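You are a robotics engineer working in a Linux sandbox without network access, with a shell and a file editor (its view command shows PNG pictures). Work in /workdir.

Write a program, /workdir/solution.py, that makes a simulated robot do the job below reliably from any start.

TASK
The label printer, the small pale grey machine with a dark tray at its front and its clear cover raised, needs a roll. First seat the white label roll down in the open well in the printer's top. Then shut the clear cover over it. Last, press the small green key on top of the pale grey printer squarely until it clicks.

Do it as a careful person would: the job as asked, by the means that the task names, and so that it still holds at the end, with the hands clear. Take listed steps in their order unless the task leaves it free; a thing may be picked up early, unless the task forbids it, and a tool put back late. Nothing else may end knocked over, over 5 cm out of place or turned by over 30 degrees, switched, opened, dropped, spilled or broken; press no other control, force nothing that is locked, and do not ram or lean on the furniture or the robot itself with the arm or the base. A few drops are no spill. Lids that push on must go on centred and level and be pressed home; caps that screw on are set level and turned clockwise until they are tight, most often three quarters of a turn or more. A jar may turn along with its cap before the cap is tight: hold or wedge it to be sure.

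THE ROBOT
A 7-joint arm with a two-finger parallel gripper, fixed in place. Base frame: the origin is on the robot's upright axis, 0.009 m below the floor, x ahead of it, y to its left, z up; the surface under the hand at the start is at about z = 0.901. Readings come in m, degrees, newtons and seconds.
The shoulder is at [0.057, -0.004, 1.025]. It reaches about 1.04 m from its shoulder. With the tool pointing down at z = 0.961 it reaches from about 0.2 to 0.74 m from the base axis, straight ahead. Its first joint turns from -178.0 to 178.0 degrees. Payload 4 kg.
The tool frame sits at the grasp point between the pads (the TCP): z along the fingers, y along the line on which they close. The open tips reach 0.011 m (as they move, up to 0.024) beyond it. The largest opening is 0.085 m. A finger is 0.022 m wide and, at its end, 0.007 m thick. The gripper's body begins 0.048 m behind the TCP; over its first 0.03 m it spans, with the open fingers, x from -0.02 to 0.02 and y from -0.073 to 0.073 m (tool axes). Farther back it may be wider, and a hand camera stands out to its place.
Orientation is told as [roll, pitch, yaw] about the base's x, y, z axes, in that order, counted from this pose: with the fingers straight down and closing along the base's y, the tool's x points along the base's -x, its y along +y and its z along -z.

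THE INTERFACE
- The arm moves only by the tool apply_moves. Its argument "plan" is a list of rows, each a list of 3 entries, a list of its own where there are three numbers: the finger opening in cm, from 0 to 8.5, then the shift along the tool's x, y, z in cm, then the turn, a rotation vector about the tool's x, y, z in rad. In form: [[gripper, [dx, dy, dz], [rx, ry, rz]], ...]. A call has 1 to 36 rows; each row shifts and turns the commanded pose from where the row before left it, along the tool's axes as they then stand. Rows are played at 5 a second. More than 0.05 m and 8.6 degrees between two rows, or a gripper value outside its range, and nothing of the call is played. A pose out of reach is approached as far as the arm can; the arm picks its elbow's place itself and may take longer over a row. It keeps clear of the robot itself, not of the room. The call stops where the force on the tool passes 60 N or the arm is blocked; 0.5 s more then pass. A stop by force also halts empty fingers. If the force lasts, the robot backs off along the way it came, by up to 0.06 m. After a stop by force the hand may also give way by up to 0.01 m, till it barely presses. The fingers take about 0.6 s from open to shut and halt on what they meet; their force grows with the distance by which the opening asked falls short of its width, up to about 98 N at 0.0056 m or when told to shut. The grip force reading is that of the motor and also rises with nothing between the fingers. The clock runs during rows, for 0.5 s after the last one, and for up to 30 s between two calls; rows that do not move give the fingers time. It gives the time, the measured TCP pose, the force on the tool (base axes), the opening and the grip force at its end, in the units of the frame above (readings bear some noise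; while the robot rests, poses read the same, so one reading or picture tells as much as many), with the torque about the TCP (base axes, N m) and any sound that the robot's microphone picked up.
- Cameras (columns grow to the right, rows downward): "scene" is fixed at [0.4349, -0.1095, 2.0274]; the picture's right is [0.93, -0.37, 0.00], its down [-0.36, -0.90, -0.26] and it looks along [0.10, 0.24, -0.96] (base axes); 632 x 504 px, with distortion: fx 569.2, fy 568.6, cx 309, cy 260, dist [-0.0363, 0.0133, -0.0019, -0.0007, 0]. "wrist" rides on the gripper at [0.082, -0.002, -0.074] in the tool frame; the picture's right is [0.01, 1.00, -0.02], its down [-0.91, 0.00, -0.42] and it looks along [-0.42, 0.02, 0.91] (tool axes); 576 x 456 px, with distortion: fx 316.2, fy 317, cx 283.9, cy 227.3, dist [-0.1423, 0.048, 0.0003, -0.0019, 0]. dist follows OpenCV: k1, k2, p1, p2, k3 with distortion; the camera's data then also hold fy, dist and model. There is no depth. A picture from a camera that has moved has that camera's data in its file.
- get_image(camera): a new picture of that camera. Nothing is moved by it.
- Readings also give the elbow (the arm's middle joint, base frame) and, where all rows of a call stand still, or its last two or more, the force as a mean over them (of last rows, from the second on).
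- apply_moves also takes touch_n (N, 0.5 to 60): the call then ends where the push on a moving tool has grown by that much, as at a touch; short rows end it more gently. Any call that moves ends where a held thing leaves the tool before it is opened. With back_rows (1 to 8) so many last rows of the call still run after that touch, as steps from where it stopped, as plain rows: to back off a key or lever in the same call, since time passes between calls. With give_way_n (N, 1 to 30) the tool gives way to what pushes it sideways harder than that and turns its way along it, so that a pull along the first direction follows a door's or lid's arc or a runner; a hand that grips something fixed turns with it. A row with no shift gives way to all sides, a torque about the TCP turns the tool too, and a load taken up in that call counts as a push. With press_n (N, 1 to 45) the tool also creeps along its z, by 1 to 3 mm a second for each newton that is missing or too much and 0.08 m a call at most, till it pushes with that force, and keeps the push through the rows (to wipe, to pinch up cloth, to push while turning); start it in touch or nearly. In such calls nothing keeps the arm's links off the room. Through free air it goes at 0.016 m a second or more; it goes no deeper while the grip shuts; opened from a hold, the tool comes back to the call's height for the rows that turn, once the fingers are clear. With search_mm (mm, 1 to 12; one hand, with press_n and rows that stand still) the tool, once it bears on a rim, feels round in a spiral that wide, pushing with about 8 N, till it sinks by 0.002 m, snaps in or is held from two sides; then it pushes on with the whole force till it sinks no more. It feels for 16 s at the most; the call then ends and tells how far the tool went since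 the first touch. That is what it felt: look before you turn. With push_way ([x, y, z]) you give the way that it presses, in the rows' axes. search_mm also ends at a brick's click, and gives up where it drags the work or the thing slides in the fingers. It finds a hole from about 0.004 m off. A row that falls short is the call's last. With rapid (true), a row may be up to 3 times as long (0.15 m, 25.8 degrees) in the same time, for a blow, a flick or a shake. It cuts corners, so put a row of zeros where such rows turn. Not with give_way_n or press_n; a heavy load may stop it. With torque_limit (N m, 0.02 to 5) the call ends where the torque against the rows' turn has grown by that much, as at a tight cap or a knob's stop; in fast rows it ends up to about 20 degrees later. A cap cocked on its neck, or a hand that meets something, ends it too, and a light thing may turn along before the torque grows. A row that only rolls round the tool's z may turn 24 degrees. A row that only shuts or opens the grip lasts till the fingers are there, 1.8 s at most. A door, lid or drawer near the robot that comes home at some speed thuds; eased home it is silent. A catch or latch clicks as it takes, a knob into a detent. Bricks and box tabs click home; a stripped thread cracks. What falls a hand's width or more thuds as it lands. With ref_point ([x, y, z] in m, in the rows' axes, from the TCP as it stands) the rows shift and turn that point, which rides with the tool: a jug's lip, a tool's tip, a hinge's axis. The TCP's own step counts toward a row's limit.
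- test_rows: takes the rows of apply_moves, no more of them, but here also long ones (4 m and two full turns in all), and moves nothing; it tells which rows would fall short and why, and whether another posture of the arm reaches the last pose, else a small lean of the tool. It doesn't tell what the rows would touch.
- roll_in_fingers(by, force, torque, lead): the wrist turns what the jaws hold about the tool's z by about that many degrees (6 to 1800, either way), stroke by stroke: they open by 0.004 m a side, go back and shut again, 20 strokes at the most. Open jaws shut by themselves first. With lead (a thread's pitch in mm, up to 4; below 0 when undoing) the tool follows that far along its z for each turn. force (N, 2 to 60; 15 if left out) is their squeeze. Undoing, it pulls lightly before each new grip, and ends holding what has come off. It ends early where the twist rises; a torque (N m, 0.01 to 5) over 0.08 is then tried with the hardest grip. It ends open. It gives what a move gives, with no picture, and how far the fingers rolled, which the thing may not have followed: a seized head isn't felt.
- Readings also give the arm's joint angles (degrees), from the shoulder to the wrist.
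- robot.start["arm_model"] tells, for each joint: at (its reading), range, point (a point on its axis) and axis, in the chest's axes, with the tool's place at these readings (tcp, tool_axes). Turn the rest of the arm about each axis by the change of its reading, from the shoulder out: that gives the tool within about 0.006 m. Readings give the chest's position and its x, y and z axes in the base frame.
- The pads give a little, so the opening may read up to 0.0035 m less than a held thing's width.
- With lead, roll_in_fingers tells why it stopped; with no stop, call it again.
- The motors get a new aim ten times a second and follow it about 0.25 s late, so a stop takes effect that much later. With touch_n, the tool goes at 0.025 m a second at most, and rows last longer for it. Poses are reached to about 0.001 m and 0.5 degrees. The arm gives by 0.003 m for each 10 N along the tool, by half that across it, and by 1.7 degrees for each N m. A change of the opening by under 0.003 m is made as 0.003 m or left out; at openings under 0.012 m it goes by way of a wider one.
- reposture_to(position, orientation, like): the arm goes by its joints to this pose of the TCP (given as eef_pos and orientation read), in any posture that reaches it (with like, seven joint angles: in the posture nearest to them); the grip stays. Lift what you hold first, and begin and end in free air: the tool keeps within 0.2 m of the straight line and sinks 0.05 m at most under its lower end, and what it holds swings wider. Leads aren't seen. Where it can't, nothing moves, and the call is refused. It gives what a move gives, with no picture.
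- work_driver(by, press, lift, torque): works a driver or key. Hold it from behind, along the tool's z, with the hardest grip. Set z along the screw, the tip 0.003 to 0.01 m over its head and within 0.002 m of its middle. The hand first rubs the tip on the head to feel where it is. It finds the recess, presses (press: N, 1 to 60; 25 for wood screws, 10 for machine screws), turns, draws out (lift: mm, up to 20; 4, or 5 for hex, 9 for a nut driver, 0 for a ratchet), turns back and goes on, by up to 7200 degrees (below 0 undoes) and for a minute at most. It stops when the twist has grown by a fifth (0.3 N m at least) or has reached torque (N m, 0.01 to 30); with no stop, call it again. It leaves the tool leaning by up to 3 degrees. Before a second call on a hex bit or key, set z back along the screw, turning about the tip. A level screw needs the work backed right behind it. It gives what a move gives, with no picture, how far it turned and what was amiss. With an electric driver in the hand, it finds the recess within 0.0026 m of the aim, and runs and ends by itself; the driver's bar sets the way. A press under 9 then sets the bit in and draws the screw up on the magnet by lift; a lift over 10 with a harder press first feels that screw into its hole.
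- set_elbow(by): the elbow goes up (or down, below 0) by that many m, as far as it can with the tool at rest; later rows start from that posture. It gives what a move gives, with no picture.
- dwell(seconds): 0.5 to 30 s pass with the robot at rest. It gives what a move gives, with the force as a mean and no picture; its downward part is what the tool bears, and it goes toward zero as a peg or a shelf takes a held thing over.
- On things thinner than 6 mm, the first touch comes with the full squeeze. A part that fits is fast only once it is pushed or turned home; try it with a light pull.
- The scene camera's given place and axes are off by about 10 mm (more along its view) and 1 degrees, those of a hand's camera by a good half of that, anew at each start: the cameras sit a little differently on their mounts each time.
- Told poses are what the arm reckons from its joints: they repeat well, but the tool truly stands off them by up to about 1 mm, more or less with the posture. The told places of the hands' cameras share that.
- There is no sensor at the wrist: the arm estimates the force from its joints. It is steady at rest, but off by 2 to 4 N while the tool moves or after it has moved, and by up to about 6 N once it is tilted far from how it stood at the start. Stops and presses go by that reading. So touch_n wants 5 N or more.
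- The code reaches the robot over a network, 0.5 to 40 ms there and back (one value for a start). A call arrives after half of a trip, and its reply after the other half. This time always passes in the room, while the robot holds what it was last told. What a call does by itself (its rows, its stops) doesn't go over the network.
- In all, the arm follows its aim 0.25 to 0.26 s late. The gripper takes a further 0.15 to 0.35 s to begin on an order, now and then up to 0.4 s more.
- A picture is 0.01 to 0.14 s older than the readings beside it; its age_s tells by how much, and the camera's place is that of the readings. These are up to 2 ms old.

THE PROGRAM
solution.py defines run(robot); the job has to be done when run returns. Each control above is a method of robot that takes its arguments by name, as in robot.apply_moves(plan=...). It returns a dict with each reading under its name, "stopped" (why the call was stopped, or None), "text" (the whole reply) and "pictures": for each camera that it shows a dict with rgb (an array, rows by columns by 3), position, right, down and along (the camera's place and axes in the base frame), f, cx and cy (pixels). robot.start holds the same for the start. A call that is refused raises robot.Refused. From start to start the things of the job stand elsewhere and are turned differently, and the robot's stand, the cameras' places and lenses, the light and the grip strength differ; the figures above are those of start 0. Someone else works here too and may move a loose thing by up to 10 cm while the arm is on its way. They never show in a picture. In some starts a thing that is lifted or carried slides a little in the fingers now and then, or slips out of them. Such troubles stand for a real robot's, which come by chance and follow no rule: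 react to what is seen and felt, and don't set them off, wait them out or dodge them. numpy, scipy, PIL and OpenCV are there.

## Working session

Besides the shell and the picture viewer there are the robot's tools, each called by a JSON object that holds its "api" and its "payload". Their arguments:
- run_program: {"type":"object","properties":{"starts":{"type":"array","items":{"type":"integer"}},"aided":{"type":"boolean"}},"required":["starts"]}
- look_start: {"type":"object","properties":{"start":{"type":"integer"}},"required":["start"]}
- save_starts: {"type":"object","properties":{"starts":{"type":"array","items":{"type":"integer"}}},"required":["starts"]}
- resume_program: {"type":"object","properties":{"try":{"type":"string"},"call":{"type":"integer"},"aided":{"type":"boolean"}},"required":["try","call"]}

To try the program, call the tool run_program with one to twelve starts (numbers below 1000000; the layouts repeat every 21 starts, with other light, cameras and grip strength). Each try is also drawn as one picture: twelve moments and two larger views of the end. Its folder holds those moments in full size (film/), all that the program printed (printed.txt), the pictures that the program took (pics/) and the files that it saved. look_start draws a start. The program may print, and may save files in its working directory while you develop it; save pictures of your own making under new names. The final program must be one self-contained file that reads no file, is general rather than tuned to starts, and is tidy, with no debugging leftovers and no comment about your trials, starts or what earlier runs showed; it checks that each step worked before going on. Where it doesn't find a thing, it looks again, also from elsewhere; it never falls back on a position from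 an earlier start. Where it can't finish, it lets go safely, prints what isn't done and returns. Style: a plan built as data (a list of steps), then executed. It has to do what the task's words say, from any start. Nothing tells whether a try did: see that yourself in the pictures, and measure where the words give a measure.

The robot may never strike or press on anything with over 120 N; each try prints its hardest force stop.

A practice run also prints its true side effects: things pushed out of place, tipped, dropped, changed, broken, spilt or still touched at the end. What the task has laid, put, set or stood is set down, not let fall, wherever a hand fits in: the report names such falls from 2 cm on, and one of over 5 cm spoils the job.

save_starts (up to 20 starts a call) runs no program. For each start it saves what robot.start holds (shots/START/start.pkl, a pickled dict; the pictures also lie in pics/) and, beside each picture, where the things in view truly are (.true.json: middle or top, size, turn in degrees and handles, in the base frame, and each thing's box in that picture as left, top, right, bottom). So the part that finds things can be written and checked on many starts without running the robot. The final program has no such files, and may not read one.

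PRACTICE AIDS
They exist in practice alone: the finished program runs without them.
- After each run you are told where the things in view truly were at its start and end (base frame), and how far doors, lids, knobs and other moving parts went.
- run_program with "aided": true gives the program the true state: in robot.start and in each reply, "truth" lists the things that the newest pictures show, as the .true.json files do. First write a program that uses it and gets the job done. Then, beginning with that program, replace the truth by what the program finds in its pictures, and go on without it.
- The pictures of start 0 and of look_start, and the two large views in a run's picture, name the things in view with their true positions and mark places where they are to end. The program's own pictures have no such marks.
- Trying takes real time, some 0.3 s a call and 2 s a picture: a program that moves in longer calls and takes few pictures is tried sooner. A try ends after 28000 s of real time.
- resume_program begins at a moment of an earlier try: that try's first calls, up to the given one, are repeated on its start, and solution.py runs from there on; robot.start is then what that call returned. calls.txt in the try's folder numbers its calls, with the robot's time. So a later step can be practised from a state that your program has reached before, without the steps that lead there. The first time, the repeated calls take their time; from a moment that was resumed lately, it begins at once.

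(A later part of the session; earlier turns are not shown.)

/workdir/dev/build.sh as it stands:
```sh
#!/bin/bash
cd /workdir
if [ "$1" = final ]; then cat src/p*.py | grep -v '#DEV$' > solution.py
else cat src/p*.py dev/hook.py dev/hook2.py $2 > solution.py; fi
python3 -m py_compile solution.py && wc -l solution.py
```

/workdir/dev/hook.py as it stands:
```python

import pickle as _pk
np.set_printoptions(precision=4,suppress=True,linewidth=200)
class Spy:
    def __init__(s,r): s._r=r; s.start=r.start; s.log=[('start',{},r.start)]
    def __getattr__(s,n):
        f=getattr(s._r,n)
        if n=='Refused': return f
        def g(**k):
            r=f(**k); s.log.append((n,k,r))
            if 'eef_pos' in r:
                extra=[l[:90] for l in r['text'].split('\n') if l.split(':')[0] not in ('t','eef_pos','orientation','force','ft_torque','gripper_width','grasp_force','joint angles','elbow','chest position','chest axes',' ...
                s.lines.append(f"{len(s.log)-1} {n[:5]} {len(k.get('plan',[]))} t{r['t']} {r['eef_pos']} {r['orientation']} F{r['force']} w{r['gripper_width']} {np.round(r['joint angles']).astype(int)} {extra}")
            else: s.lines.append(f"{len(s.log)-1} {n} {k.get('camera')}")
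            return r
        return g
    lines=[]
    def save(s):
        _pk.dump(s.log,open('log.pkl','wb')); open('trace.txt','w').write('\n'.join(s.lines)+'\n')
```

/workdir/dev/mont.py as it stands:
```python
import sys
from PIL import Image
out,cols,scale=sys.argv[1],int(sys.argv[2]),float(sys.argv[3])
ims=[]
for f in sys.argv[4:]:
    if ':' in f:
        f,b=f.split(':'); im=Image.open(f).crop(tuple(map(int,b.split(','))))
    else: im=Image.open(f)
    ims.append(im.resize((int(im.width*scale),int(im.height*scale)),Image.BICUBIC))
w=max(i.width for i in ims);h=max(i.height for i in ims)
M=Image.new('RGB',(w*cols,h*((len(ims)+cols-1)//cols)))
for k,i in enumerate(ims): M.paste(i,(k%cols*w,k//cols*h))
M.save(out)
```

{"api": "run_program", "payload": {"starts": [20,1008,1009,1010,1011,1012,1013,1014,1015,1016,1017,1018]}}

```text
start 20: the program ran to its end; ended at 94 s after 74 calls; force stops 1, the hardest at 60 N; side effects: none; picture: runs/014_start20/film.png
truly, at the start (base frame, m): label roll middle [0.359, 0.008, 0.842], turned 47.0 degrees; label roll well top [0.757, 0.033, 0.856], turned -85.0 degrees; label roll cover middle [0.809, 0.038, 0.951], turned to 95.7 degrees (shut 0.0, open 100.0); print key middle [0.697, -0.005, 0.915], slid to -0.0 (shut 0.0, open 0.003); wrapped lavender soap middle [0.467, 0.082, 0.841], turned -85.0 degrees; guest shower gel bottle middle [0.46, -0.014, 0.856], turned -75.0 degrees; guest shampoo bottle middle [0.417, -0.055, 0.856], turned -40.0 degrees; door key card middle [0.463, 0.163, 0.817], turned -87.0 degrees; wrapped lavender soap middle [0.529, 0.065, 0.841], turned -84.0 degrees; guest shower gel bottle middle [0.524, 0.003, 0.856], turned -84.0 degrees; guest shampoo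 bottle middle [0.517, -0.054, 0.856], turned -95.0 degrees; door key card middle [0.532, 0.168, 0.817], turned -87.0 degrees; rechargeable cell middle [0.496, 0.324, 0.841], turned -85.0 degrees; door key card middle [0.594, 0.16, 0.817], turned -81.0 degrees; dental kit box middle [0.59, 0.009, 0.826], turned -87.0 degrees; rechargeable cell middle [0.493, 0.361, 0.841], turned -85.0 degrees
truly, at the end (base frame, m): label roll middle [0.754, 0.033, 0.883], turned 95.0 degrees; label roll well top [0.757, 0.033, 0.856], turned -85.0 degrees; label roll cover middle [0.757, 0.033, 0.922], turned to -0.0 degrees (shut 0.0, open 100.0); print key middle [0.697, -0.005, 0.915], slid to -0.0 (shut 0.0, open 0.003); guest shower gel bottle middle [0.524, 0.003, 0.856], turned -84.0 degrees; dental kit box middle [0.59, 0.009, 0.826], turned -87.0 degrees; wrapped lavender soap middle [0.529, 0.065, 0.841], turned -84.0 degrees; guest shampoo bottle middle [0.517, -0.054, 0.856], turned -95.0 degrees; label printer middle [0.711, 0.029, 0.864], turned -85.0 degrees; guest shower gel bottle middle [0.46, -0.014, 0.856], turned -75.0 degrees; wrapped lavender soap middle [0.467, 0.082, 0.841], turned -85.0 degrees; door key card middle [0.594, 0.16, 0.817], turned -81.0 degrees; card write key middle [0.708, 0.176, 0.853], slid to -0.0 (shut 0.0, open 0.003); guest shampoo bottle middle [0.417, -0.055, 0.856], turned -40.0 degrees; door key card middle [0.532, 0.168, 0.817], turned -87.0 degrees; door key card middle [0.463, 0.163, 0.817], turned -87.0 degrees
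truly, parts that move: label roll cover turns from 0 (shut) to 100 (open) degrees: 95.7 at the start, -0 to 95.7 on the way, -0 at the end; print key slides from 0 (shut) to 3 (open) mm: -0 at the start, -0 to 2.8 on the way, -0 at the end; card write key slides from 0 (shut) to 3 (open) mm: -0 at the start, -0 to -0 on the way, -0 at the end; flat number dial turns from 0 (shut) to 180 (open) degrees: 60 at the start, 60 to 60 on the way, 60 at the end; uv box lid turns from 0 (shut) to 92 (open) degrees: -0 at the start, -0 to -0 on the way, -0 at the end
Done: the roll is seated, the cover is shut and the key has clicked.

start 1008: the program ran to its end; ended at 91 s after 63 calls; force stops 0; side effects: none; picture: runs/014_start1008/film.png
truly, at the start (base frame, m): label roll middle [0.369, 0.075, 0.929], turned -59.0 degrees; label roll well top [0.807, 0.11, 0.945], turned -85.0 degrees; label roll cover middle [0.861, 0.114, 1.05], turned to 91.5 degrees (shut 0.0, open 100.0); print key middle [0.742, 0.067, 1.009], slid to -0.0 (shut 0.0, open 0.003); guest shampoo bottle middle [0.477, 0.014, 0.944], turned -88.0 degrees; guest tray middle [0.571, -0.141, 0.913], turned -85.0 degrees; remote's power button middle [0.563, -0.373, 0.921], slid to -0.0 (shut 0.0, open 0.001); air conditioner remote middle [0.57, -0.37, 0.911], turned -65.0 degrees; remote's warmer button middle [0.571, -0.39, 0.921], slid to -0.0 (shut 0.0, open 0.001); guest shower gel bottle middle [0.457, 0.087, 0.944], turned -52.0 degrees; guest shampoo bottle middle [0.555, 0.026, 0.944], turned -89.0 degrees
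truly, at the end (base frame, m): label roll middle [0.804, 0.11, 0.973], turned -85.0 degrees; label roll well top [0.807, 0.11, 0.945], turned -85.0 degrees; label roll cover middle [0.807, 0.11, 1.017], turned to -0.0 degrees (shut 0.0, open 100.0); print key middle [0.742, 0.067, 1.009], slid to -0.0 (shut 0.0, open 0.003); guest shower gel bottle middle [0.551, 0.075, 0.944], turned -84.0 degrees; guest shampoo bottle middle [0.555, 0.026, 0.944], turned -89.0 degrees; dental kit box middle [0.623, 0.083, 0.912], turned -87.0 degrees; label printer middle [0.756, 0.105, 0.953], turned -85.0 degrees; wrapped lavender soap middle [0.534, 0.16, 0.909], turned -63.0 degrees; guest shampoo bottle middle [0.477, 0.014, 0.944], turned -88.0 degrees; guest shower gel bottle middle [0.457, 0.087, 0.944], turned -52.0 degrees; door key card middle [0.627, 0.25, 0.902], turned -89.0 degrees; card write key middle [0.753, 0.266, 0.941], slid to -0.0 (shut 0.0, open 0.003); door key card middle [0.549, 0.263, 0.902], turned -88.0 degrees; wrapped lavender soap middle [0.451, 0.168, 0.909], turned -140.0 degrees; door key card middle [0.483, 0.252, 0.902], turned -87.0 degrees
truly, parts that move: label roll cover turns from 0 (shut) to 100 (open) degrees: 91.5 at the start, -0 to 91.5 on the way, -0 at the end; print key slides from 0 (shut) to 3 (open) mm: -0 at the start, -0 to 3.1 on the way, -0 at the end; remote's power button slides from 0 (shut) to 1 (open) mm: -0 at the start, -0 to -0 on the way, -0 at the end; remote's warmer button slides from 0 (shut) to 1 (open) mm: -0 at the start, -0 to -0 on the way, -0 at the end; card write key slides from 0 (shut) to 3 (open) mm: -0 at the start, -0 to -0 on the way, -0 at the end; flat number dial turns from 0 (shut) to 180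 (open) degrees: 60 at the start, 60 to 60 on the way, 60 at the end; uv box lid turns from 0 (shut) to 92 (open) degrees: -0 at the start, -0 to -0 on the way, -0 at the end
Done: the roll is seated, the cover is shut and the key has clicked.

start 1009: the program ran to its end; ended at 101 s after 74 calls; force stops 0; side effects: none; picture: runs/014_start1009/film.png
truly, at the start (base frame, m): label roll middle [0.372, -0.039, 0.839], turned -133.0 degrees; label roll well top [0.756, -0.052, 0.854], turned -92.0 degrees; label roll cover middle [0.81, -0.055, 0.949], turned to 97.5 degrees (shut 0.0, open 100.0); print key middle [0.691, -0.083, 0.913], slid to -0.0 (shut 0.0, open 0.003); rechargeable cell middle [0.532, 0.272, 0.838], turned -92.0 degrees; door key card middle [0.478, 0.116, 0.814], turned -95.0 degrees; rechargeable cell middle [0.533, 0.31, 0.838], turned -92.0 degrees; wrapped lavender soap middle [0.442, 0.02, 0.821], turned -114.0 degrees; rechargeable cell middle [0.535, 0.349, 0.838], turned -92.0 degrees; door key card middle [0.538, 0.124, 0.814], turned -86.0 degrees; guest shower gel bottle middle [0.466, -0.042, 0.854], turned -94.0 degrees
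truly, at the end (base frame, m): label roll middle [0.759, -0.055, 0.88], turned -94.0 degrees; label roll well top [0.756, -0.052, 0.854], turned -92.0 degrees; label roll cover middle [0.756, -0.052, 0.92], turned to -0.0 degrees (shut 0.0, open 100.0); print key middle [0.691, -0.083, 0.913], slid to -0.0 (shut 0.0, open 0.003); guest shower gel bottle middle [0.519, -0.053, 0.854], turned -91.0 degrees; guest shampoo bottle middle [0.516, -0.099, 0.854], turned -96.0 degrees; dental kit box middle [0.585, -0.055, 0.823], turned -94.0 degrees; label printer middle [0.709, -0.05, 0.861], turned -92.0 degrees; guest shower gel bottle middle [0.466, -0.042, 0.854], turned -94.0 degrees; wrapped lavender soap middle [0.514, 0.02, 0.821], turned -77.0 degrees; guest shampoo bottle middle [0.443, -0.096, 0.854], turned -88.0 degrees; door key card middle [0.607, 0.096, 0.814], turned -92.0 degrees; card write key middle [0.725, 0.097, 0.851], slid to -0.0 (shut 0.0, open 0.003); wrapped lavender soap middle [0.442, 0.02, 0.821], turned -114.0 degrees; door key card middle [0.538, 0.124, 0.814], turned -86.0 degrees; door key card middle [0.478, 0.116, 0.814], turned -95.0 degrees
truly, parts that move: label roll cover turns from 0 (shut) to 100 (open) degrees: 97.5 at the start, -0 to 97.5 on the way, -0 at the end; print key slides from 0 (shut) to 3 (open) mm: -0 at the start, -0 to 2.9 on the way, -0 at the end; card write key slides from 0 (shut) to 3 (open) mm: -0 at the start, -0 to -0 on the way, -0 at the end; uv box lid turns from 0 (shut) to 92 (open) degrees: -0 at the start, -0 to -0 on the way, -0 at the end; flat number dial turns from 0 (shut) to 180 (open) degrees: 60 at the start, 60 to 60 on the way, 60 at the end
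Done: the roll is seated, the cover is shut and the key has clicked.

start 1010: the program ran to its end; ended at 122 s after 82 calls; force stops 0; side effects: none; picture: runs/014_start1010/film.png
truly, at the start (base frame, m): label roll middle [0.366, 0.031, 0.863], turned -68.0 degrees; label roll cover middle [0.84, 0.046, 0.974], turned to 100.0 degrees (shut 0.0, open 100.0); print key middle [0.721, 0.008, 0.938], slid to -0.0 (shut 0.0, open 0.003); guest shower gel bottle middle [0.455, 0.026, 0.878], turned -120.0 degrees; wrapped lavender soap middle [0.481, 0.108, 0.844], turned -110.0 degrees; door key card middle [0.489, 0.193, 0.838], turned -90.0 degrees; guest shower gel bottle middle [0.547, 0.047, 0.878], turned -96.0 degrees; guest shampoo bottle middle [0.496, -0.025, 0.878], turned -84.0 degrees; wrapped lavender soap middle [0.554, 0.112, 0.844], turned 115.0 degrees; door key card middle [0.547, 0.204, 0.838], turned -88.0 degrees; guest shampoo bottle middle [0.55, -0.014, 0.878], turned -85.0 degrees; rechargeable cell middle [0.532, 0.355, 0.862], turned -88.0 degrees; door key card middle [0.607, 0.2, 0.838], turned -93.0 degrees; rechargeable cell middle [0.531, 0.394, 0.862], turned -88.0 degrees; dental kit box middle [0.612, 0.028, 0.852], turned -90.0 degrees; rechargeable cell middle [0.529, 0.432, 0.862], turned -88.0 degrees
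truly, at the end (base frame, m): label roll middle [0.782, 0.044, 0.905], turned -88.0 degrees; label roll well top [0.784, 0.044, 0.878], turned -88.0 degrees; label roll cover middle [0.784, 0.044, 0.945], turned to -0.0 degrees (shut 0.0, open 100.0); print key middle [0.721, 0.008, 0.938], slid to -0.0 (shut 0.0, open 0.003); guest shower gel bottle middle [0.547, 0.047, 0.878], turned -96.0 degrees; guest shampoo bottle middle [0.55, -0.014, 0.878], turned -85.0 degrees; dental kit box middle [0.612, 0.028, 0.852], turned -90.0 degrees; label printer middle [0.737, 0.042, 0.886], turned -88.0 degrees; guest shampoo bottle middle [0.496, -0.025, 0.878], turned -84.0 degrees; wrapped lavender soap middle [0.554, 0.112, 0.844], turned 115.0 degrees; card write key middle [0.741, 0.193, 0.875], slid to -0.0 (shut 0.0, open 0.003); wrapped lavender soap middle [0.481, 0.108, 0.844], turned -110.0 degrees; door key card middle [0.607, 0.2, 0.838], turned -93.0 degrees; door key card middle [0.547, 0.204, 0.838], turned -88.0 degrees; door key card middle [0.489, 0.193, 0.838], turned -90.0 degrees; label printer plug middle [0.939, 0.03, 1.002], turned -88.0 degrees
truly, parts that move: label roll cover turns from 0 (shut) to 100 (open) degrees: 100 at the start, -0 to 100 on the way, -0 at the end; print key slides from 0 (shut) to 3 (open) mm: -0 at the start, -0 to 2.9 on the way, -0 at the end; card write key slides from 0 (shut) to 3 (open) mm: -0 at the start, -0 to -0 on the way, -0 at the end; flat number dial turns from 0 (shut) to 180 (open) degrees: 60 at the start, 60 to 60 on the way, 60 at the end; uv box lid turns from 0 (shut) to 92 (open) degrees: -0 at the start, -0 to -0 on the way, -0 at the end
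Could not pick up the roll: the roll has slipped out of the fingers
Done: the roll is seated, the cover is shut and the key has clicked.

start 1011: the program ran to its end; ended at 118 s after 78 calls; force stops 0; side effects: none; picture: runs/014_start1011/film.png
truly, at the start (base frame, m): label roll middle [0.212, -0.316, 0.821], turned 127.0 degrees; label roll cover middle [0.515, -0.698, 0.93], turned to 90.3 degrees (shut 0.0, open 100.0); print key middle [0.42, -0.633, 0.893], slid to -0.0 (shut 0.0, open 0.003); rechargeable cell middle [0.577, -0.285, 0.819], turned -141.0 degrees; rechargeable cell middle [0.606, -0.261, 0.819], turned -141.0 degrees; door key card middle [0.427, -0.347, 0.796], turned -143.0 degrees; rechargeable cell middle [0.635, -0.238, 0.819], turned -141.0 degrees; rechargeable cell middle [0.664, -0.214, 0.819], turned -141.0 degrees; wrapped lavender soap middle [0.324, -0.39, 0.817], turned -136.0 degrees; door key card middle [0.461, -0.387, 0.796], turned -143.0 degrees; wrapped lavender soap middle [0.406, -0.429, 0.803], turned -120.0 degrees; guest shower gel bottle middle [0.279, -0.434, 0.833], turned -125.0 degrees; door key card middle [0.51, -0.439, 0.796], turned -146.0 degrees; guest shower gel bottle middle [0.33, -0.487, 0.833], turned -140.0 degrees; guest shampoo bottle middle [0.264, -0.48, 0.833], turned -137.0 degrees; changeover card middle [0.747, -0.123, 0.796], turned -138.0 degrees
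truly, at the end (base frame, m): label roll middle [0.483, -0.66, 0.861], turned -141.0 degrees; label roll well top [0.485, -0.661, 0.835], turned -141.0 degrees; label roll cover middle [0.485, -0.661, 0.9], turned to -0.0 degrees (shut 0.0, open 100.0); print key middle [0.42, -0.633, 0.893], slid to -0.0 (shut 0.0, open 0.003); guest shower gel bottle middle [0.33, -0.487, 0.833], turned -140.0 degrees; guest shampoo bottle middle [0.295, -0.515, 0.833], turned -145.0 degrees; dental kit box middle [0.372, -0.537, 0.804], turned -143.0 degrees; label printer middle [0.456, -0.625, 0.842], turned -141.0 degrees; guest shampoo bottle middle [0.264, -0.48, 0.833], turned -137.0 degrees; guest shower gel bottle middle [0.279, -0.434, 0.833], turned -125.0 degrees; wrapped lavender soap middle [0.406, -0.429, 0.803], turned -120.0 degrees; wrapped lavender soap middle [0.324, -0.39, 0.817], turned -136.0 degrees; card write key middle [0.575, -0.541, 0.832], slid to -0.0 (shut 0.0, open 0.003); door key card middle [0.51, -0.439, 0.796], turned -146.0 degrees; door key card middle [0.461, -0.387, 0.796], turned -143.0 degrees; door key card middle [0.427, -0.347, 0.796], turned -143.0 degrees
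truly, parts that move: label roll cover turns from 0 (shut) to 100 (open) degrees: 90.3 at the start, -0 to 90.3 on the way, -0 at the end; print key slides from 0 (shut) to 3 (open) mm: -0 at the start, -0 to 2.8 on the way, -0 at the end; card write key slides from 0 (shut) to 3 (open) mm: -0 at the start, -0 to -0 on the way, -0 at the end; flat number dial turns from 0 (shut) to 180 (open) degrees: 60 at the start, 60 to 60 on the way, 60 at the end; uv box lid turns from 0 (shut) to 92 (open) degrees: -0 at the start, -0 to -0 on the way, -0 at the end
Could not pick up the roll: the roll has slipped out of the fingers
Done: the roll is seated, the cover is shut and the key has clicked.

start 1012: the program ran to its end; ended at 105 s after 74 calls; force stops 0; side effects: none; picture: runs/014_start1012/film.png
truly, at the start (base frame, m): label roll middle [0.333, -0.047, 0.93], turned -162.0 degrees; label roll well top [0.762, -0.081, 0.946], turned -97.0 degrees; label roll cover middle [0.823, -0.088, 1.051], turned to 100.0 degrees (shut 0.0, open 100.0); print key middle [0.689, -0.109, 1.011], slid to -0.0 (shut 0.0, open 0.003); guest shower gel bottle middle [0.449, -0.055, 0.947], turned -98.0 degrees; wrapped lavender soap middle [0.451, 0.049, 0.91], turned -108.0 degrees; guest shower gel bottle middle [0.502, -0.062, 0.947], turned -95.0 degrees; guest shampoo bottle middle [0.43, -0.114, 0.947], turned -82.0 degrees; door key card middle [0.471, 0.127, 0.903], turned -99.0 degrees; wrapped lavender soap middle [0.522, 0.005, 0.91], turned -95.0 degrees; guest shampoo bottle middle [0.495, -0.111, 0.947], turned -101.0 degrees; door key card middle [0.535, 0.124, 0.903], turned -96.0 degrees; dental kit box middle [0.575, -0.069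, 0.913], turned -99.0 degrees; door key card middle [0.612, 0.098, 0.903], turned -93.0 degrees; rechargeable cell middle [0.544, 0.294, 0.929], turned -97.0 degrees; rechargeable cell middle [0.548, 0.335, 0.929], turned -97.0 degrees
truly, at the end (base frame, m): label roll middle [0.761, -0.081, 0.976], turned -97.0 degrees; label roll cover middle [0.762, -0.081, 1.019], turned to -0.0 degrees (shut 0.0, open 100.0); print key middle [0.689, -0.109, 1.011], slid to -0.0 (shut 0.0, open 0.003); guest shower gel bottle middle [0.502, -0.062, 0.947], turned -95.0 degrees; guest shampoo bottle middle [0.495, -0.111, 0.947], turned -101.0 degrees; dental kit box middle [0.575, -0.069, 0.913], turned -99.0 degrees; label printer middle [0.711, -0.075, 0.955], turned -97.0 degrees; guest shower gel bottle middle [0.449, -0.055, 0.947], turned -98.0 degrees; wrapped lavender soap middle [0.522, 0.005, 0.91], turned -95.0 degrees; guest shampoo bottle middle [0.43, -0.114, 0.947], turned -82.0 degrees; door key card middle [0.612, 0.098, 0.903], turned -93.0 degrees; card write key middle [0.741, 0.086, 0.943], slid to -0.0 (shut 0.0, open 0.003); wrapped lavender soap middle [0.451, 0.049, 0.91], turned -108.0 degrees; door key card middle [0.535, 0.124, 0.903], turned -96.0 degrees; door key card middle [0.471, 0.127, 0.903], turned -99.0 degrees; flat number dial middle [0.825, 0.079, 0.948], turned to 60.0 degrees (shut 0.0, open 180.0)
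truly, parts that move: label roll cover turns from 0 (shut) to 100 (open) degrees: 100 at the start, -0 to 100 on the way, -0 at the end; print key slides from 0 (shut) to 3 (open) mm: -0 at the start, -0 to 3.2 on the way, -0 at the end; card write key slides from 0 (shut) to 3 (open) mm: -0 at the start, -0 to -0 on the way, -0 at the end; uv box lid turns from 0 (shut) to 92 (open) degrees: -0 at the start, -0 to -0 on the way, -0 at the end; flat number dial turns from 0 (shut) to 180 (open) degrees: 60 at the start, 60 to 60 on the way, 60 at the end
Could not pick up the roll: the roll is no longer where it was seen
Done: the roll is seated, the cover is shut and the key has clicked.

start 1013: the program ran to its end; ended at 124 s after 90 calls; force stops 0; side effects: none; picture: runs/014_start1013/film.png
truly, at the start (base frame, m): label roll middle [0.433, -0.017, 0.826], turned 43.0 degrees; label roll well top [0.808, 0.048, 0.84], turned -85.0 degrees; label roll cover middle [0.858, 0.052, 0.934], turned to 93.3 degrees (shut 0.0, open 100.0); print key middle [0.75, 0.009, 0.898], slid to -0.0 (shut 0.0, open 0.003); guest shampoo bottle middle [0.507, -0.047, 0.841], turned -37.0 degrees; guest tray middle [0.589, -0.174, 0.811], turned -41.0 degrees; guest shower gel bottle middle [0.507, 0.015, 0.841], turned -63.0 degrees; guest shampoo bottle middle [0.583, -0.028, 0.841], turned -89.0 degrees; air conditioner remote middle [0.599, -0.383, 0.81], turned -65.0 degrees; guest shower gel bottle middle [0.58, 0.016, 0.841], turned -83.0 degrees
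truly, at the end (base frame, m): label roll middle [0.805, 0.049, 0.866], turned 95.0 degrees; label roll well top [0.808, 0.048, 0.84], turned -85.0 degrees; label roll cover middle [0.809, 0.048, 0.905], turned to -0.0 degrees (shut 0.0, open 100.0); print key middle [0.75, 0.009, 0.898], slid to -0.0 (shut 0.0, open 0.003); guest shower gel bottle middle [0.58, 0.016, 0.841], turned -83.0 degrees; guest shampoo bottle middle [0.583, -0.028, 0.841], turned -89.0 degrees; dental kit box middle [0.645, 0.023, 0.81], turned -87.0 degrees; label printer middle [0.764, 0.043, 0.848], turned -85.0 degrees; wrapped lavender soap middle [0.585, 0.077, 0.809], turned -83.0 degrees; guest shower gel bottle middle [0.507, 0.015, 0.841], turned -63.0 degrees; guest shampoo bottle middle [0.507, -0.047, 0.841], turned -37.0 degrees; wrapped lavender soap middle [0.522, 0.085, 0.809], turned -60.0 degrees; card write key middle [0.76, 0.188, 0.837], slid to -0.0 (shut 0.0, open 0.003); door key card middle [0.653, 0.179, 0.802], turned -87.0 degrees; door key card middle [0.583, 0.181, 0.802], turned -87.0 degrees; door key card middle [0.518, 0.173, 0.802], turned -87.0 degrees
truly, parts that move: label roll cover turns from 0 (shut) to 100 (open) degrees: 93.3 at the start, -0 to 93.3 on the way, -0 at the end; print key slides from 0 (shut) to 3 (open) mm: -0 at the start, -0 to 2.8 on the way, -0 at the end; card write key slides from 0 (shut) to 3 (open) mm: -0 at the start, -0 to -0 on the way, -0 at the end; uv box lid turns from 0 (shut) to 92 (open) degrees: -0 at the start, -0 to -0 on the way, -0 at the end; flat number dial turns from 0 (shut) to 180 (open) degrees: 60 at the start, 60 to 60 on the way, 60 at the end
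Could not free the roll's ends: the roll is no longer where it was seen
Done: the roll is seated, the cover is shut and the key has clicked.

start 1014: the program ran to its end; ended at 100 s after 69 calls; force stops 0; side effects: none; picture: runs/014_start1014/film.png
truly, at the start (base frame, m): label roll middle [0.402, -0.097, 0.813], turned -177.0 degrees; label roll well top [0.798, -0.11, 0.827], turned -94.0 degrees; label roll cover middle [0.845, -0.114, 0.921], turned to 89.8 degrees (shut 0.0, open 100.0); print key middle [0.734, -0.139, 0.884], slid to -0.0 (shut 0.0, open 0.003); rechargeable cell middle [0.592, 0.248, 0.812], turned -94.0 degrees; rechargeable cell middle [0.595, 0.285, 0.812], turned -94.0 degrees; rechargeable cell middle [0.589, 0.211, 0.812], turned -94.0 degrees; rechargeable cell middle [0.597, 0.322, 0.812], turned -94.0 degrees; door key card middle [0.533, 0.06, 0.789], turned -96.0 degrees; changeover card middle [0.587, 0.443, 0.788], turned -91.0 degrees; wrapped lavender soap middle [0.486, -0.013, 0.796], turned -41.0 degrees; door key card middle [0.587, 0.046, 0.789], turned -90.0 degrees
truly, at the end (base frame, m): label roll middle [0.795, -0.111, 0.853], turned -94.0 degrees; label roll well top [0.798, -0.111, 0.827], turned -94.0 degrees; label roll cover middle [0.798, -0.111, 0.891], turned to -0.0 degrees (shut 0.0, open 100.0); print key middle [0.735, -0.139, 0.884], slid to -0.0 (shut 0.0, open 0.003); guest shower gel bottle middle [0.568, -0.105, 0.827], turned -93.0 degrees; guest shampoo bottle middle [0.564, -0.149, 0.827], turned -98.0 degrees; dental kit box middle [0.632, -0.108, 0.797], turned -96.0 degrees; label printer middle [0.753, -0.107, 0.834], turned -94.0 degrees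; wrapped lavender soap middle [0.582, -0.045, 0.796], turned -93.0 degrees; guest shampoo bottle middle [0.517, -0.148, 0.827], turned -90.0 degrees; guest shower gel bottle middle [0.501, -0.086, 0.827], turned -79.0 degrees; card write key middle [0.772, 0.035, 0.824], slid to -0.0 (shut 0.0, open 0.003); door key card middle [0.658, 0.056, 0.789], turned -93.0 degrees; door key card middle [0.587, 0.046, 0.789], turned -90.0 degrees; wrapped lavender soap middle [0.486, -0.013, 0.796], turned -41.0 degrees; label printer plug middle [0.944, -0.139, 0.946], turned -94.0 degrees
truly, parts that move: label roll cover turns from 0 (shut) to 100 (open) degrees: 89.8 at the start, -0 to 89.8 on the way, -0 at the end; print key slides from 0 (shut) to 3 (open) mm: -0 at the start, -0 to 2.8 on the way, -0 at the end; card write key slides from 0 (shut) to 3 (open) mm: -0 at the start, -0 to -0 on the way, -0 at the end; flat number dial turns from 0 (shut) to 180 (open) degrees: 60 at the start, 60 to 60 on the way, 60 at the end; uv box lid turns from 0 (shut) to 92 (open) degrees: -0 at the start, -0 to -0 on the way, -0 at the end
Done: the roll is seated, the cover is shut and the key has clicked.

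start 1015: the program ran to its end; ended at 92 s after 69 calls; force stops 0; side effects: none; picture: runs/014_start1015/film.png
truly, at the start (base frame, m): label roll middle [0.371, -0.043, 0.922], turned -81.0 degrees; label roll well top [0.802, -0.036, 0.938], turned -89.0 degrees; label roll cover middle [0.859, -0.036, 1.043], turned to 94.0 degrees (shut 0.0, open 100.0); print key middle [0.734, -0.073, 1.002], slid to -0.0 (shut 0.0, open 0.003); guest shampoo bottle middle [0.449, -0.086, 0.938], turned -120.0 degrees; guest shampoo bottle middle [0.515, -0.106, 0.938], turned -99.0 degrees; guest shower gel bottle middle [0.492, -0.05, 0.938], turned -91.0 degrees; guest tray middle [0.546, -0.268, 0.906], turned -89.0 degrees; guest shower gel bottle middle [0.544, -0.05, 0.938], turned -88.0 degrees
truly, at the end (base frame, m): label roll middle [0.799, -0.037, 0.966], turned -90.0 degrees; label roll well top [0.802, -0.037, 0.938], turned -90.0 degrees; label roll cover middle [0.803, -0.037, 1.01], turned to -0.0 degrees (shut 0.0, open 100.0); print key middle [0.734, -0.074, 1.002], slid to -0.0 (shut 0.0, open 0.003); guest shower gel bottle middle [0.544, -0.05, 0.938], turned -88.0 degrees; dental kit box middle [0.617, -0.049, 0.909], turned -91.0 degrees; label printer middle [0.752, -0.037, 0.946], turned -90.0 degrees; guest shampoo bottle middle [0.515, -0.106, 0.938], turned -99.0 degrees; guest shower gel bottle middle [0.492, -0.05, 0.938], turned -91.0 degrees; wrapped lavender soap middle [0.555, 0.018, 0.902], turned -88.0 degrees; guest shampoo bottle middle [0.449, -0.086, 0.938], turned -120.0 degrees; card write key middle [0.761, 0.125, 0.934], slid to -0.0 (shut 0.0, open 0.003); wrapped lavender soap middle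 [0.492, 0.061, 0.902], turned -107.0 degrees; door key card middle [0.621, 0.138, 0.895], turned -87.0 degrees; door key card middle [0.552, 0.136, 0.895], turned -86.0 degrees; door key card middle [0.49, 0.131, 0.895], turned -92.0 degrees
truly, parts that move: label roll cover turns from 0 (shut) to 100 (open) degrees: 94 at the start, -0 to 94 on the way, -0 at the end; print key slides from 0 (shut) to 3 (open) mm: -0 at the start, -0 to 3.1 on the way, -0 at the end; card write key slides from 0 (shut) to 3 (open) mm: -0 at the start, -0 to -0 on the way, -0 at the end; flat number dial turns from 0 (shut) to 180 (open) degrees: 60 at the start, 60 to 60 on the way, 60 at the end; uv box lid turns from 0 (shut) to 92 (open) degrees: -0 at the start, -0 to -0 on the way, -0 at the end
Done: the roll is seated, the cover is shut and the key has clicked.

start 1016: the program ran to its end; ended at 93 s after 65 calls; force stops 0; side effects: none; picture: runs/014_start1016/film.png
truly, at the start (base frame, m): label roll middle [0.303, -0.022, 0.924], turned -66.0 degrees; label roll well top [0.765, -0.088, 0.94], turned -95.0 degrees; label roll cover middle [0.825, -0.094, 1.043], turned to 100.0 degrees (shut 0.0, open 100.0); print key middle [0.694, -0.118, 1.004], slid to -0.0 (shut 0.0, open 0.003); guest shower gel bottle middle [0.456, -0.071, 0.94], turned -96.0 degrees; guest shampoo bottle middle [0.417, -0.113, 0.94], turned -48.0 degrees; wrapped lavender soap middle [0.419, -0.004, 0.922], turned -84.0 degrees; guest shower gel bottle middle [0.508, -0.077, 0.94], turned -94.0 degrees; guest shampoo bottle middle [0.481, -0.132, 0.94], turned -109.0 degrees; wrapped lavender soap middle [0.503, -0.003, 0.905], turned -90.0 degrees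; door key card middle [0.472, 0.108, 0.897], turned -97.0 degrees; dental kit box middle [0.58, -0.082, 0.906], turned -97.0 degrees; door key card middle [0.545, 0.092, 0.897], turned -97.0 degrees; door key card middle [0.608, 0.083, 0.897], turned -93.0 degrees; guest tray middle [0.489, -0.293, 0.907], turned -95.0 degrees; rechargeable cell middle [0.539, 0.275, 0.922], turned -95.0 degrees
truly, at the end (base frame, m): label roll middle [0.769, -0.094, 0.968], turned -95.0 degrees; label roll well top [0.765, -0.088, 0.94], turned -95.0 degrees; label roll cover middle [0.765, -0.088, 1.011], turned to -0.0 degrees (shut 0.0, open 100.0); print key middle [0.694, -0.118, 1.004], slid to -0.0 (shut 0.0, open 0.003); guest shower gel bottle middle [0.508, -0.077, 0.94], turned -94.0 degrees; dental kit box middle [0.58, -0.082, 0.906], turned -97.0 degrees; guest shampoo bottle middle [0.481, -0.132, 0.94], turned -109.0 degrees; label printer middle [0.715, -0.084, 0.948], turned -95.0 degrees; guest shower gel bottle middle [0.456, -0.071, 0.94], turned -96.0 degrees; wrapped lavender soap middle [0.503, -0.003, 0.905], turned -90.0 degrees; guest shampoo bottle middle [0.417, -0.113, 0.94], turned -48.0 degrees; wrapped lavender soap middle [0.419, -0.004, 0.922], turned -84.0 degrees; door key card middle [0.608, 0.083, 0.897], turned -93.0 degrees; card write key middle [0.74, 0.075, 0.936], slid to -0.0 (shut 0.0, open 0.003); door key card middle [0.545, 0.092, 0.897], turned -97.0 degrees; door key card middle [0.472, 0.108, 0.897], turned -97.0 degrees
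truly, parts that move: label roll cover turns from 0 (shut) to 100 (open) degrees: 100 at the start, -0 to 100 on the way, -0 at the end; print key slides from 0 (shut) to 3 (open) mm: -0 at the start, -0 to 3.1 on the way, -0 at the end; card write key slides from 0 (shut) to 3 (open) mm: -0 at the start, -0 to -0 on the way, -0 at the end; flat number dial turns from 0 (shut) to 180 (open) degrees: 60 at the start, 60 to 60 on the way, 60 at the end; uv box lid turns from 0 (shut) to 92 (open) degrees: -0 at the start, -0 to -0 on the way, -0 at the end
Done: the roll is seated, the cover is shut and the key has clicked.

start 1017: the program ran to its end; ended at 116 s after 76 calls; force stops 0; side effects: none; picture: runs/014_start1017/film.png
truly, at the start (base frame, m): label roll middle [0.007, -0.334, 0.951], turned -7.0 degrees; label roll well top [0.043, -0.764, 0.967], turned -173.0 degrees; label roll cover middle [0.05, -0.826, 1.073], turned to 100.0 degrees (shut 0.0, open 100.0); print key middle [-0.002, -0.699, 1.032], slid to -0.0 (shut 0.0, open 0.003); guest shampoo bottle middle [-0.071, -0.429, 0.965], turned -162.0 degrees; guest shower gel bottle middle [0.015, -0.406, 0.965], turned -132.0 degrees; guest shampoo bottle middle [-0.05, -0.508, 0.965], turned -177.0 degrees; guest shower gel bottle middle [0.001, -0.503, 0.965], turned -172.0 degrees; wrapped lavender soap middle [0.089, -0.439, 0.93], turned -156.0 degrees; wrapped lavender soap middle [0.071, -0.507, 0.93], turned -172.0 degrees; guest tray middle [-0.221, -0.529, 0.933], turned -173.0 degrees; dental kit box middle [0.01, -0.577, 0.933], turned 5.0 degrees; door key card middle [0.18, -0.428, 0.922], turned -176.0 degrees; door key card middle [0.174,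 -0.503, 0.922], turned -170.0 degrees
truly, at the end (base frame, m): label roll middle [0.013, -0.746, 0.999], turned -1.0 degrees; label roll cover middle [0.022, -0.75, 1.043], turned to -0.0 degrees (shut 0.0, open 100.0); print key middle [-0.014, -0.679, 1.042], slid to -0.0 (shut 0.0, open 0.003); guest shower gel bottle middle [0.001, -0.503, 0.965], turned -172.0 degrees; guest shampoo bottle middle [-0.05, -0.508, 0.965], turned -177.0 degrees; dental kit box middle [0.011, -0.571, 0.933], turned 5.0 degrees; label printer middle [0.023, -0.693, 0.983], turned 179.0 degrees; wrapped lavender soap middle [0.071, -0.507, 0.93], turned -172.0 degrees; guest shower gel bottle middle [0.015, -0.406, 0.965], turned -132.0 degrees; guest shampoo bottle middle [-0.071, -0.429, 0.965], turned -162.0 degrees; wrapped lavender soap middle [0.089, -0.439, 0.93], turned -156.0 degrees; door key card middle [0.174, -0.503, 0.922], turned -170.0 degrees; card write key middle [0.203, -0.705, 0.963], slid to -0.0 (shut 0.0, open 0.003); door key card middle [0.204, -0.563, 0.922], turned -171.0 degrees; door key card middle [0.18, -0.428, 0.922], turned -176.0 degrees; label printer cord middle [0.037, -0.85, 0.963]
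truly, parts that move: label roll cover turns from 0 (shut) to 100 (open) degrees: 100 at the start, -0 to 100 on the way, -0 at the end; print key slides from 0 (shut) to 3 (open) mm: -0 at the start, -0 to 3.2 on the way, -0 at the end; card write key slides from 0 (shut) to 3 (open) mm: -0 at the start, -0 to -0 on the way, -0 at the end; flat number dial turns from 0 (shut) to 180 (open) degrees: 60 at the start, 60 to 60 on the way, 60 at the end; uv box lid turns from 0 (shut) to 92 (open) degrees: -0 at the start, -0 to -0 on the way, -0 at the end
Could not pick up the roll: the roll is no longer where it was seen
Could not shut the cover: the fingers met something behind the cover
Done: the roll is seated, the cover is shut and the key has clicked.

start 1018: the program ran to its end; ended at 100 s after 68 calls; force stops 0; side effects: none; picture: runs/014_start1018/film.png
truly, at the start (base frame, m): label roll middle [0.405, 0.053, 0.856], turned -57.0 degrees; label roll well top [0.812, 0.05, 0.87], turned -86.0 degrees; label roll cover middle [0.862, 0.053, 0.968], turned to 90.5 degrees (shut 0.0, open 100.0); print key middle [0.751, 0.012, 0.929], slid to -0.0 (shut 0.0, open 0.003); guest shampoo bottle middle [0.513, -0.031, 0.866], turned -88.0 degrees; guest shower gel bottle middle [0.497, 0.02, 0.866], turned -74.0 degrees; guest shampoo bottle middle [0.576, -0.032, 0.866], turned -96.0 degrees; guest tray middle [0.589, -0.178, 0.84], turned -86.0 degrees; guest shower gel bottle middle [0.557, 0.018, 0.866], turned -86.0 degrees; wrapped lavender soap middle [0.498, 0.096, 0.852], turned -118.0 degrees; air conditioner remote middle [0.584, -0.391, 0.838], turned -66.0 degrees; dental kit box middle [0.642, 0.028, 0.839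], turned -88.0 degrees; wrapped lavender soap middle [0.581, 0.086, 0.837], turned -85.0 degrees; flat one key fob middle [0.64, -0.377, 0.833], turned to 0.0 degrees (shut -100.0, open 100.0); flat two key fob middle [0.68, -0.375, 0.833], turned to 0.0 degrees (shut -100.0, open 100.0); flat one key middle [0.647, -0.431, 0.831], turned -82.0 degrees
truly, at the end (base frame, m): label roll middle [0.809, 0.05, 0.896], turned -86.0 degrees; label roll well top [0.813, 0.05, 0.87], turned -86.0 degrees; label roll cover middle [0.813, 0.05, 0.937], turned to -0.0 degrees (shut 0.0, open 100.0); print key middle [0.751, 0.012, 0.929], slid to -0.0 (shut 0.0, open 0.003); dental kit box middle [0.642, 0.028, 0.839], turned -88.0 degrees; guest shower gel bottle middle [0.557, 0.018, 0.866], turned -86.0 degrees; guest shampoo bottle middle [0.576, -0.032, 0.866], turned -96.0 degrees; label printer middle [0.766, 0.047, 0.878], turned -86.0 degrees; wrapped lavender soap middle [0.581, 0.086, 0.837], turned -85.0 degrees; guest shampoo bottle middle [0.513, -0.031, 0.866], turned -88.0 degrees; wrapped lavender soap middle [0.498, 0.096, 0.852], turned -118.0 degrees; door key card middle [0.642, 0.181, 0.83], turned -90.0 degrees; card write key middle [0.766, 0.196, 0.867], slid to -0.0 (shut 0.0, open 0.003); door key card middle [0.586, 0.179, 0.83], turned -85.0 degrees; door key card middle [0.515, 0.188, 0.83], turned -88.0 degrees; label printer plug middle [0.968, 0.041, 0.993], turned -86.0 degrees
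truly, parts that move: label roll cover turns from 0 (shut) to 100 (open) degrees: 90.5 at the start, -0 to 90.5 on the way, -0 at the end; print key slides from 0 (shut) to 3 (open) mm: -0 at the start, -0 to 2.9 on the way, -0 at the end; flat one key fob turns from -100 (shut) to 100 (open) degrees: 0 at the start, 0 to 0 on the way, 0 at the end; flat two key fob turns from -100 (shut) to 100 (open) degrees: 0 at the start, 0 to 0 on the way, 0 at the end; card write key slides from 0 (shut) to 3 (open) mm: -0 at the start, -0 to -0 on the way, -0 at the end; flat number dial turns from 0 (shut) to 180 (open) degrees: 60 at the start, 60 to 60 on the way, 60 at the end; uv box lid turns from 0 (shut) to 92 (open) degrees: -0 at the start, -0 to -0 on the way, -0 at the end
Done: the roll is seated, the cover is shut and the key has clicked.
```

View /workdir/runs/014_start1017/film.png

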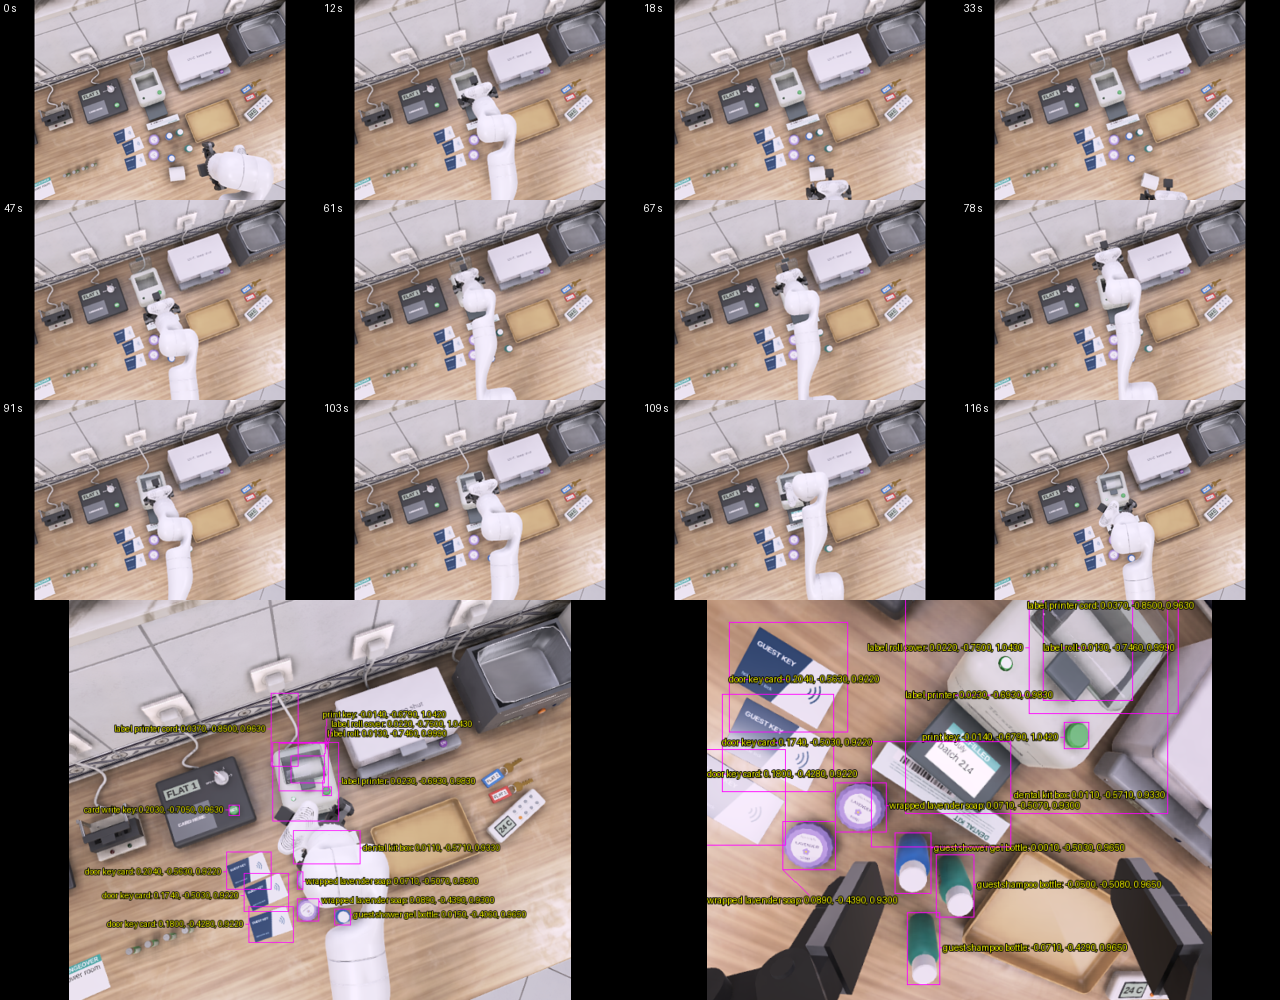

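```bash
cd /workdir && cut -c1-220 runs/014_start1017/calls.txt | tail -42; ls runs/014_start1017/film runs/014_start1017/pics; echo; cut -c1-220 runs/014_start20/calls.txt | tail -40
```

```text
35 47.1 s get_image
36 49.5 s apply_moves
37 49.5 s get_image
38 54.3 s apply_moves
39 55.0 s apply_moves
40 61.1 s apply_moves
41 62.3 s apply_moves
42 67.0 s apply_moves
43 68.3 s apply_moves
44 68.3 s get_image
45 70.3 s apply_moves
46 72.2 s apply_moves
47 74.4 s apply_moves
48 76.9 s apply_moves
49 78.4 s apply_moves
50 81.2 s apply_moves
51 83.9 s apply_moves
52 91.2 s apply_moves
53 91.9 s apply_moves
54 92.7 s apply_moves
55 93.5 s apply_moves
56 94.2 s apply_moves
57 94.9 s apply_moves
58 95.6 s apply_moves
59 96.3 s apply_moves
60 97.2 s apply_moves
61 98.1 s apply_moves
62 99.8 s apply_moves
63 100.8 s apply_moves
64 100.8 s get_image
65 102.8 s apply_moves
66 106.3 s apply_moves
67 107.2 s apply_moves
68 107.9 s apply_moves
69 108.7 s apply_moves
70 109.4 s apply_moves
71 110.1 s apply_moves
72 110.8 s apply_moves
73 111.5 s apply_moves
74 112.6 s apply_moves
75 114.5 s apply_moves
76 116.2 s apply_moves
runs/014_start1017/film:
00_0s.png
01_12s.png
02_18s.png
03_33s.png
04_47s.png
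05_61s.png
06_67s.png
07_78s.png
08_91s.png
09_103s.png
10_109s.png
11_116s.png

runs/014_start1017/pics:
000_scene.json
000_scene.png
000_wrist.json
000_wrist.png
002_wrist.json
002_wrist.png
005_wrist.json
005_wrist.png
007_wrist.json
007_wrist.png
009_wrist.json
009_wrist.png
012_wrist.json
012_wrist.png
014_wrist.json
014_wrist.png
017_wrist.json
017_wrist.png
019_wrist.json
019_wrist.png
023_wrist.json
023_wrist.png
027_wrist.json
027_wrist.png
030_wrist.json
030_wrist.png
032_wrist.json
032_wrist.png
036_wrist.json
036_wrist.png
039_wrist.json
039_wrist.png
042_wrist.json
042_wrist.png
044_wrist.json
044_wrist.png
054_wrist.json
054_wrist.png
079_wrist.json
079_wrist.png

35 50.1 s apply_moves
36 51.8 s apply_moves
37 53.5 s apply_moves
38 60.2 s apply_moves
39 60.9 s apply_moves
40 61.6 s apply_moves
41 62.3 s apply_moves
42 63.0 s apply_moves
43 63.7 s apply_moves
44 64.4 s apply_moves
45 65.1 s apply_moves
46 65.8 s apply_moves
47 66.5 s apply_moves
48 67.2 s apply_moves
49 67.9 s apply_moves
50 68.6 s apply_moves
51 69.3 s apply_moves
52 70.0 s apply_moves
53 70.7 s apply_moves
54 71.7 s apply_moves
55 73.0 s apply_moves
56 73.9 s apply_moves
57 75.4 s apply_moves
58 76.1 s apply_moves
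59 76.1 s get_image
60 78.1 s apply_moves
61 81.8 s apply_moves
62 82.5 s apply_moves
63 83.2 s apply_moves
64 83.9 s apply_moves
65 84.6 s apply_moves
66 85.3 s apply_moves
67 86.0 s apply_moves
68 86.7 s apply_moves
69 87.4 s apply_moves
70 88.1 s apply_moves
71 89.2 s apply_moves
72 90.3 s apply_moves
73 92.4 s apply_moves
74 94.1 s apply_moves
```

```bash
cd /workdir && cp solution.py dev/final_v1.py && dev/build.sh dev && cd runs/014_start1017 && python3 ../../dev/mont.py /tmp/m.png 3 0.9 pics/039_wrist.png pics/042_wrist.png pics/044_wrist.png pics/054_wrist.png pics/079_wrist.png film/07_78s.png
```

```text
1204 solution.py
```

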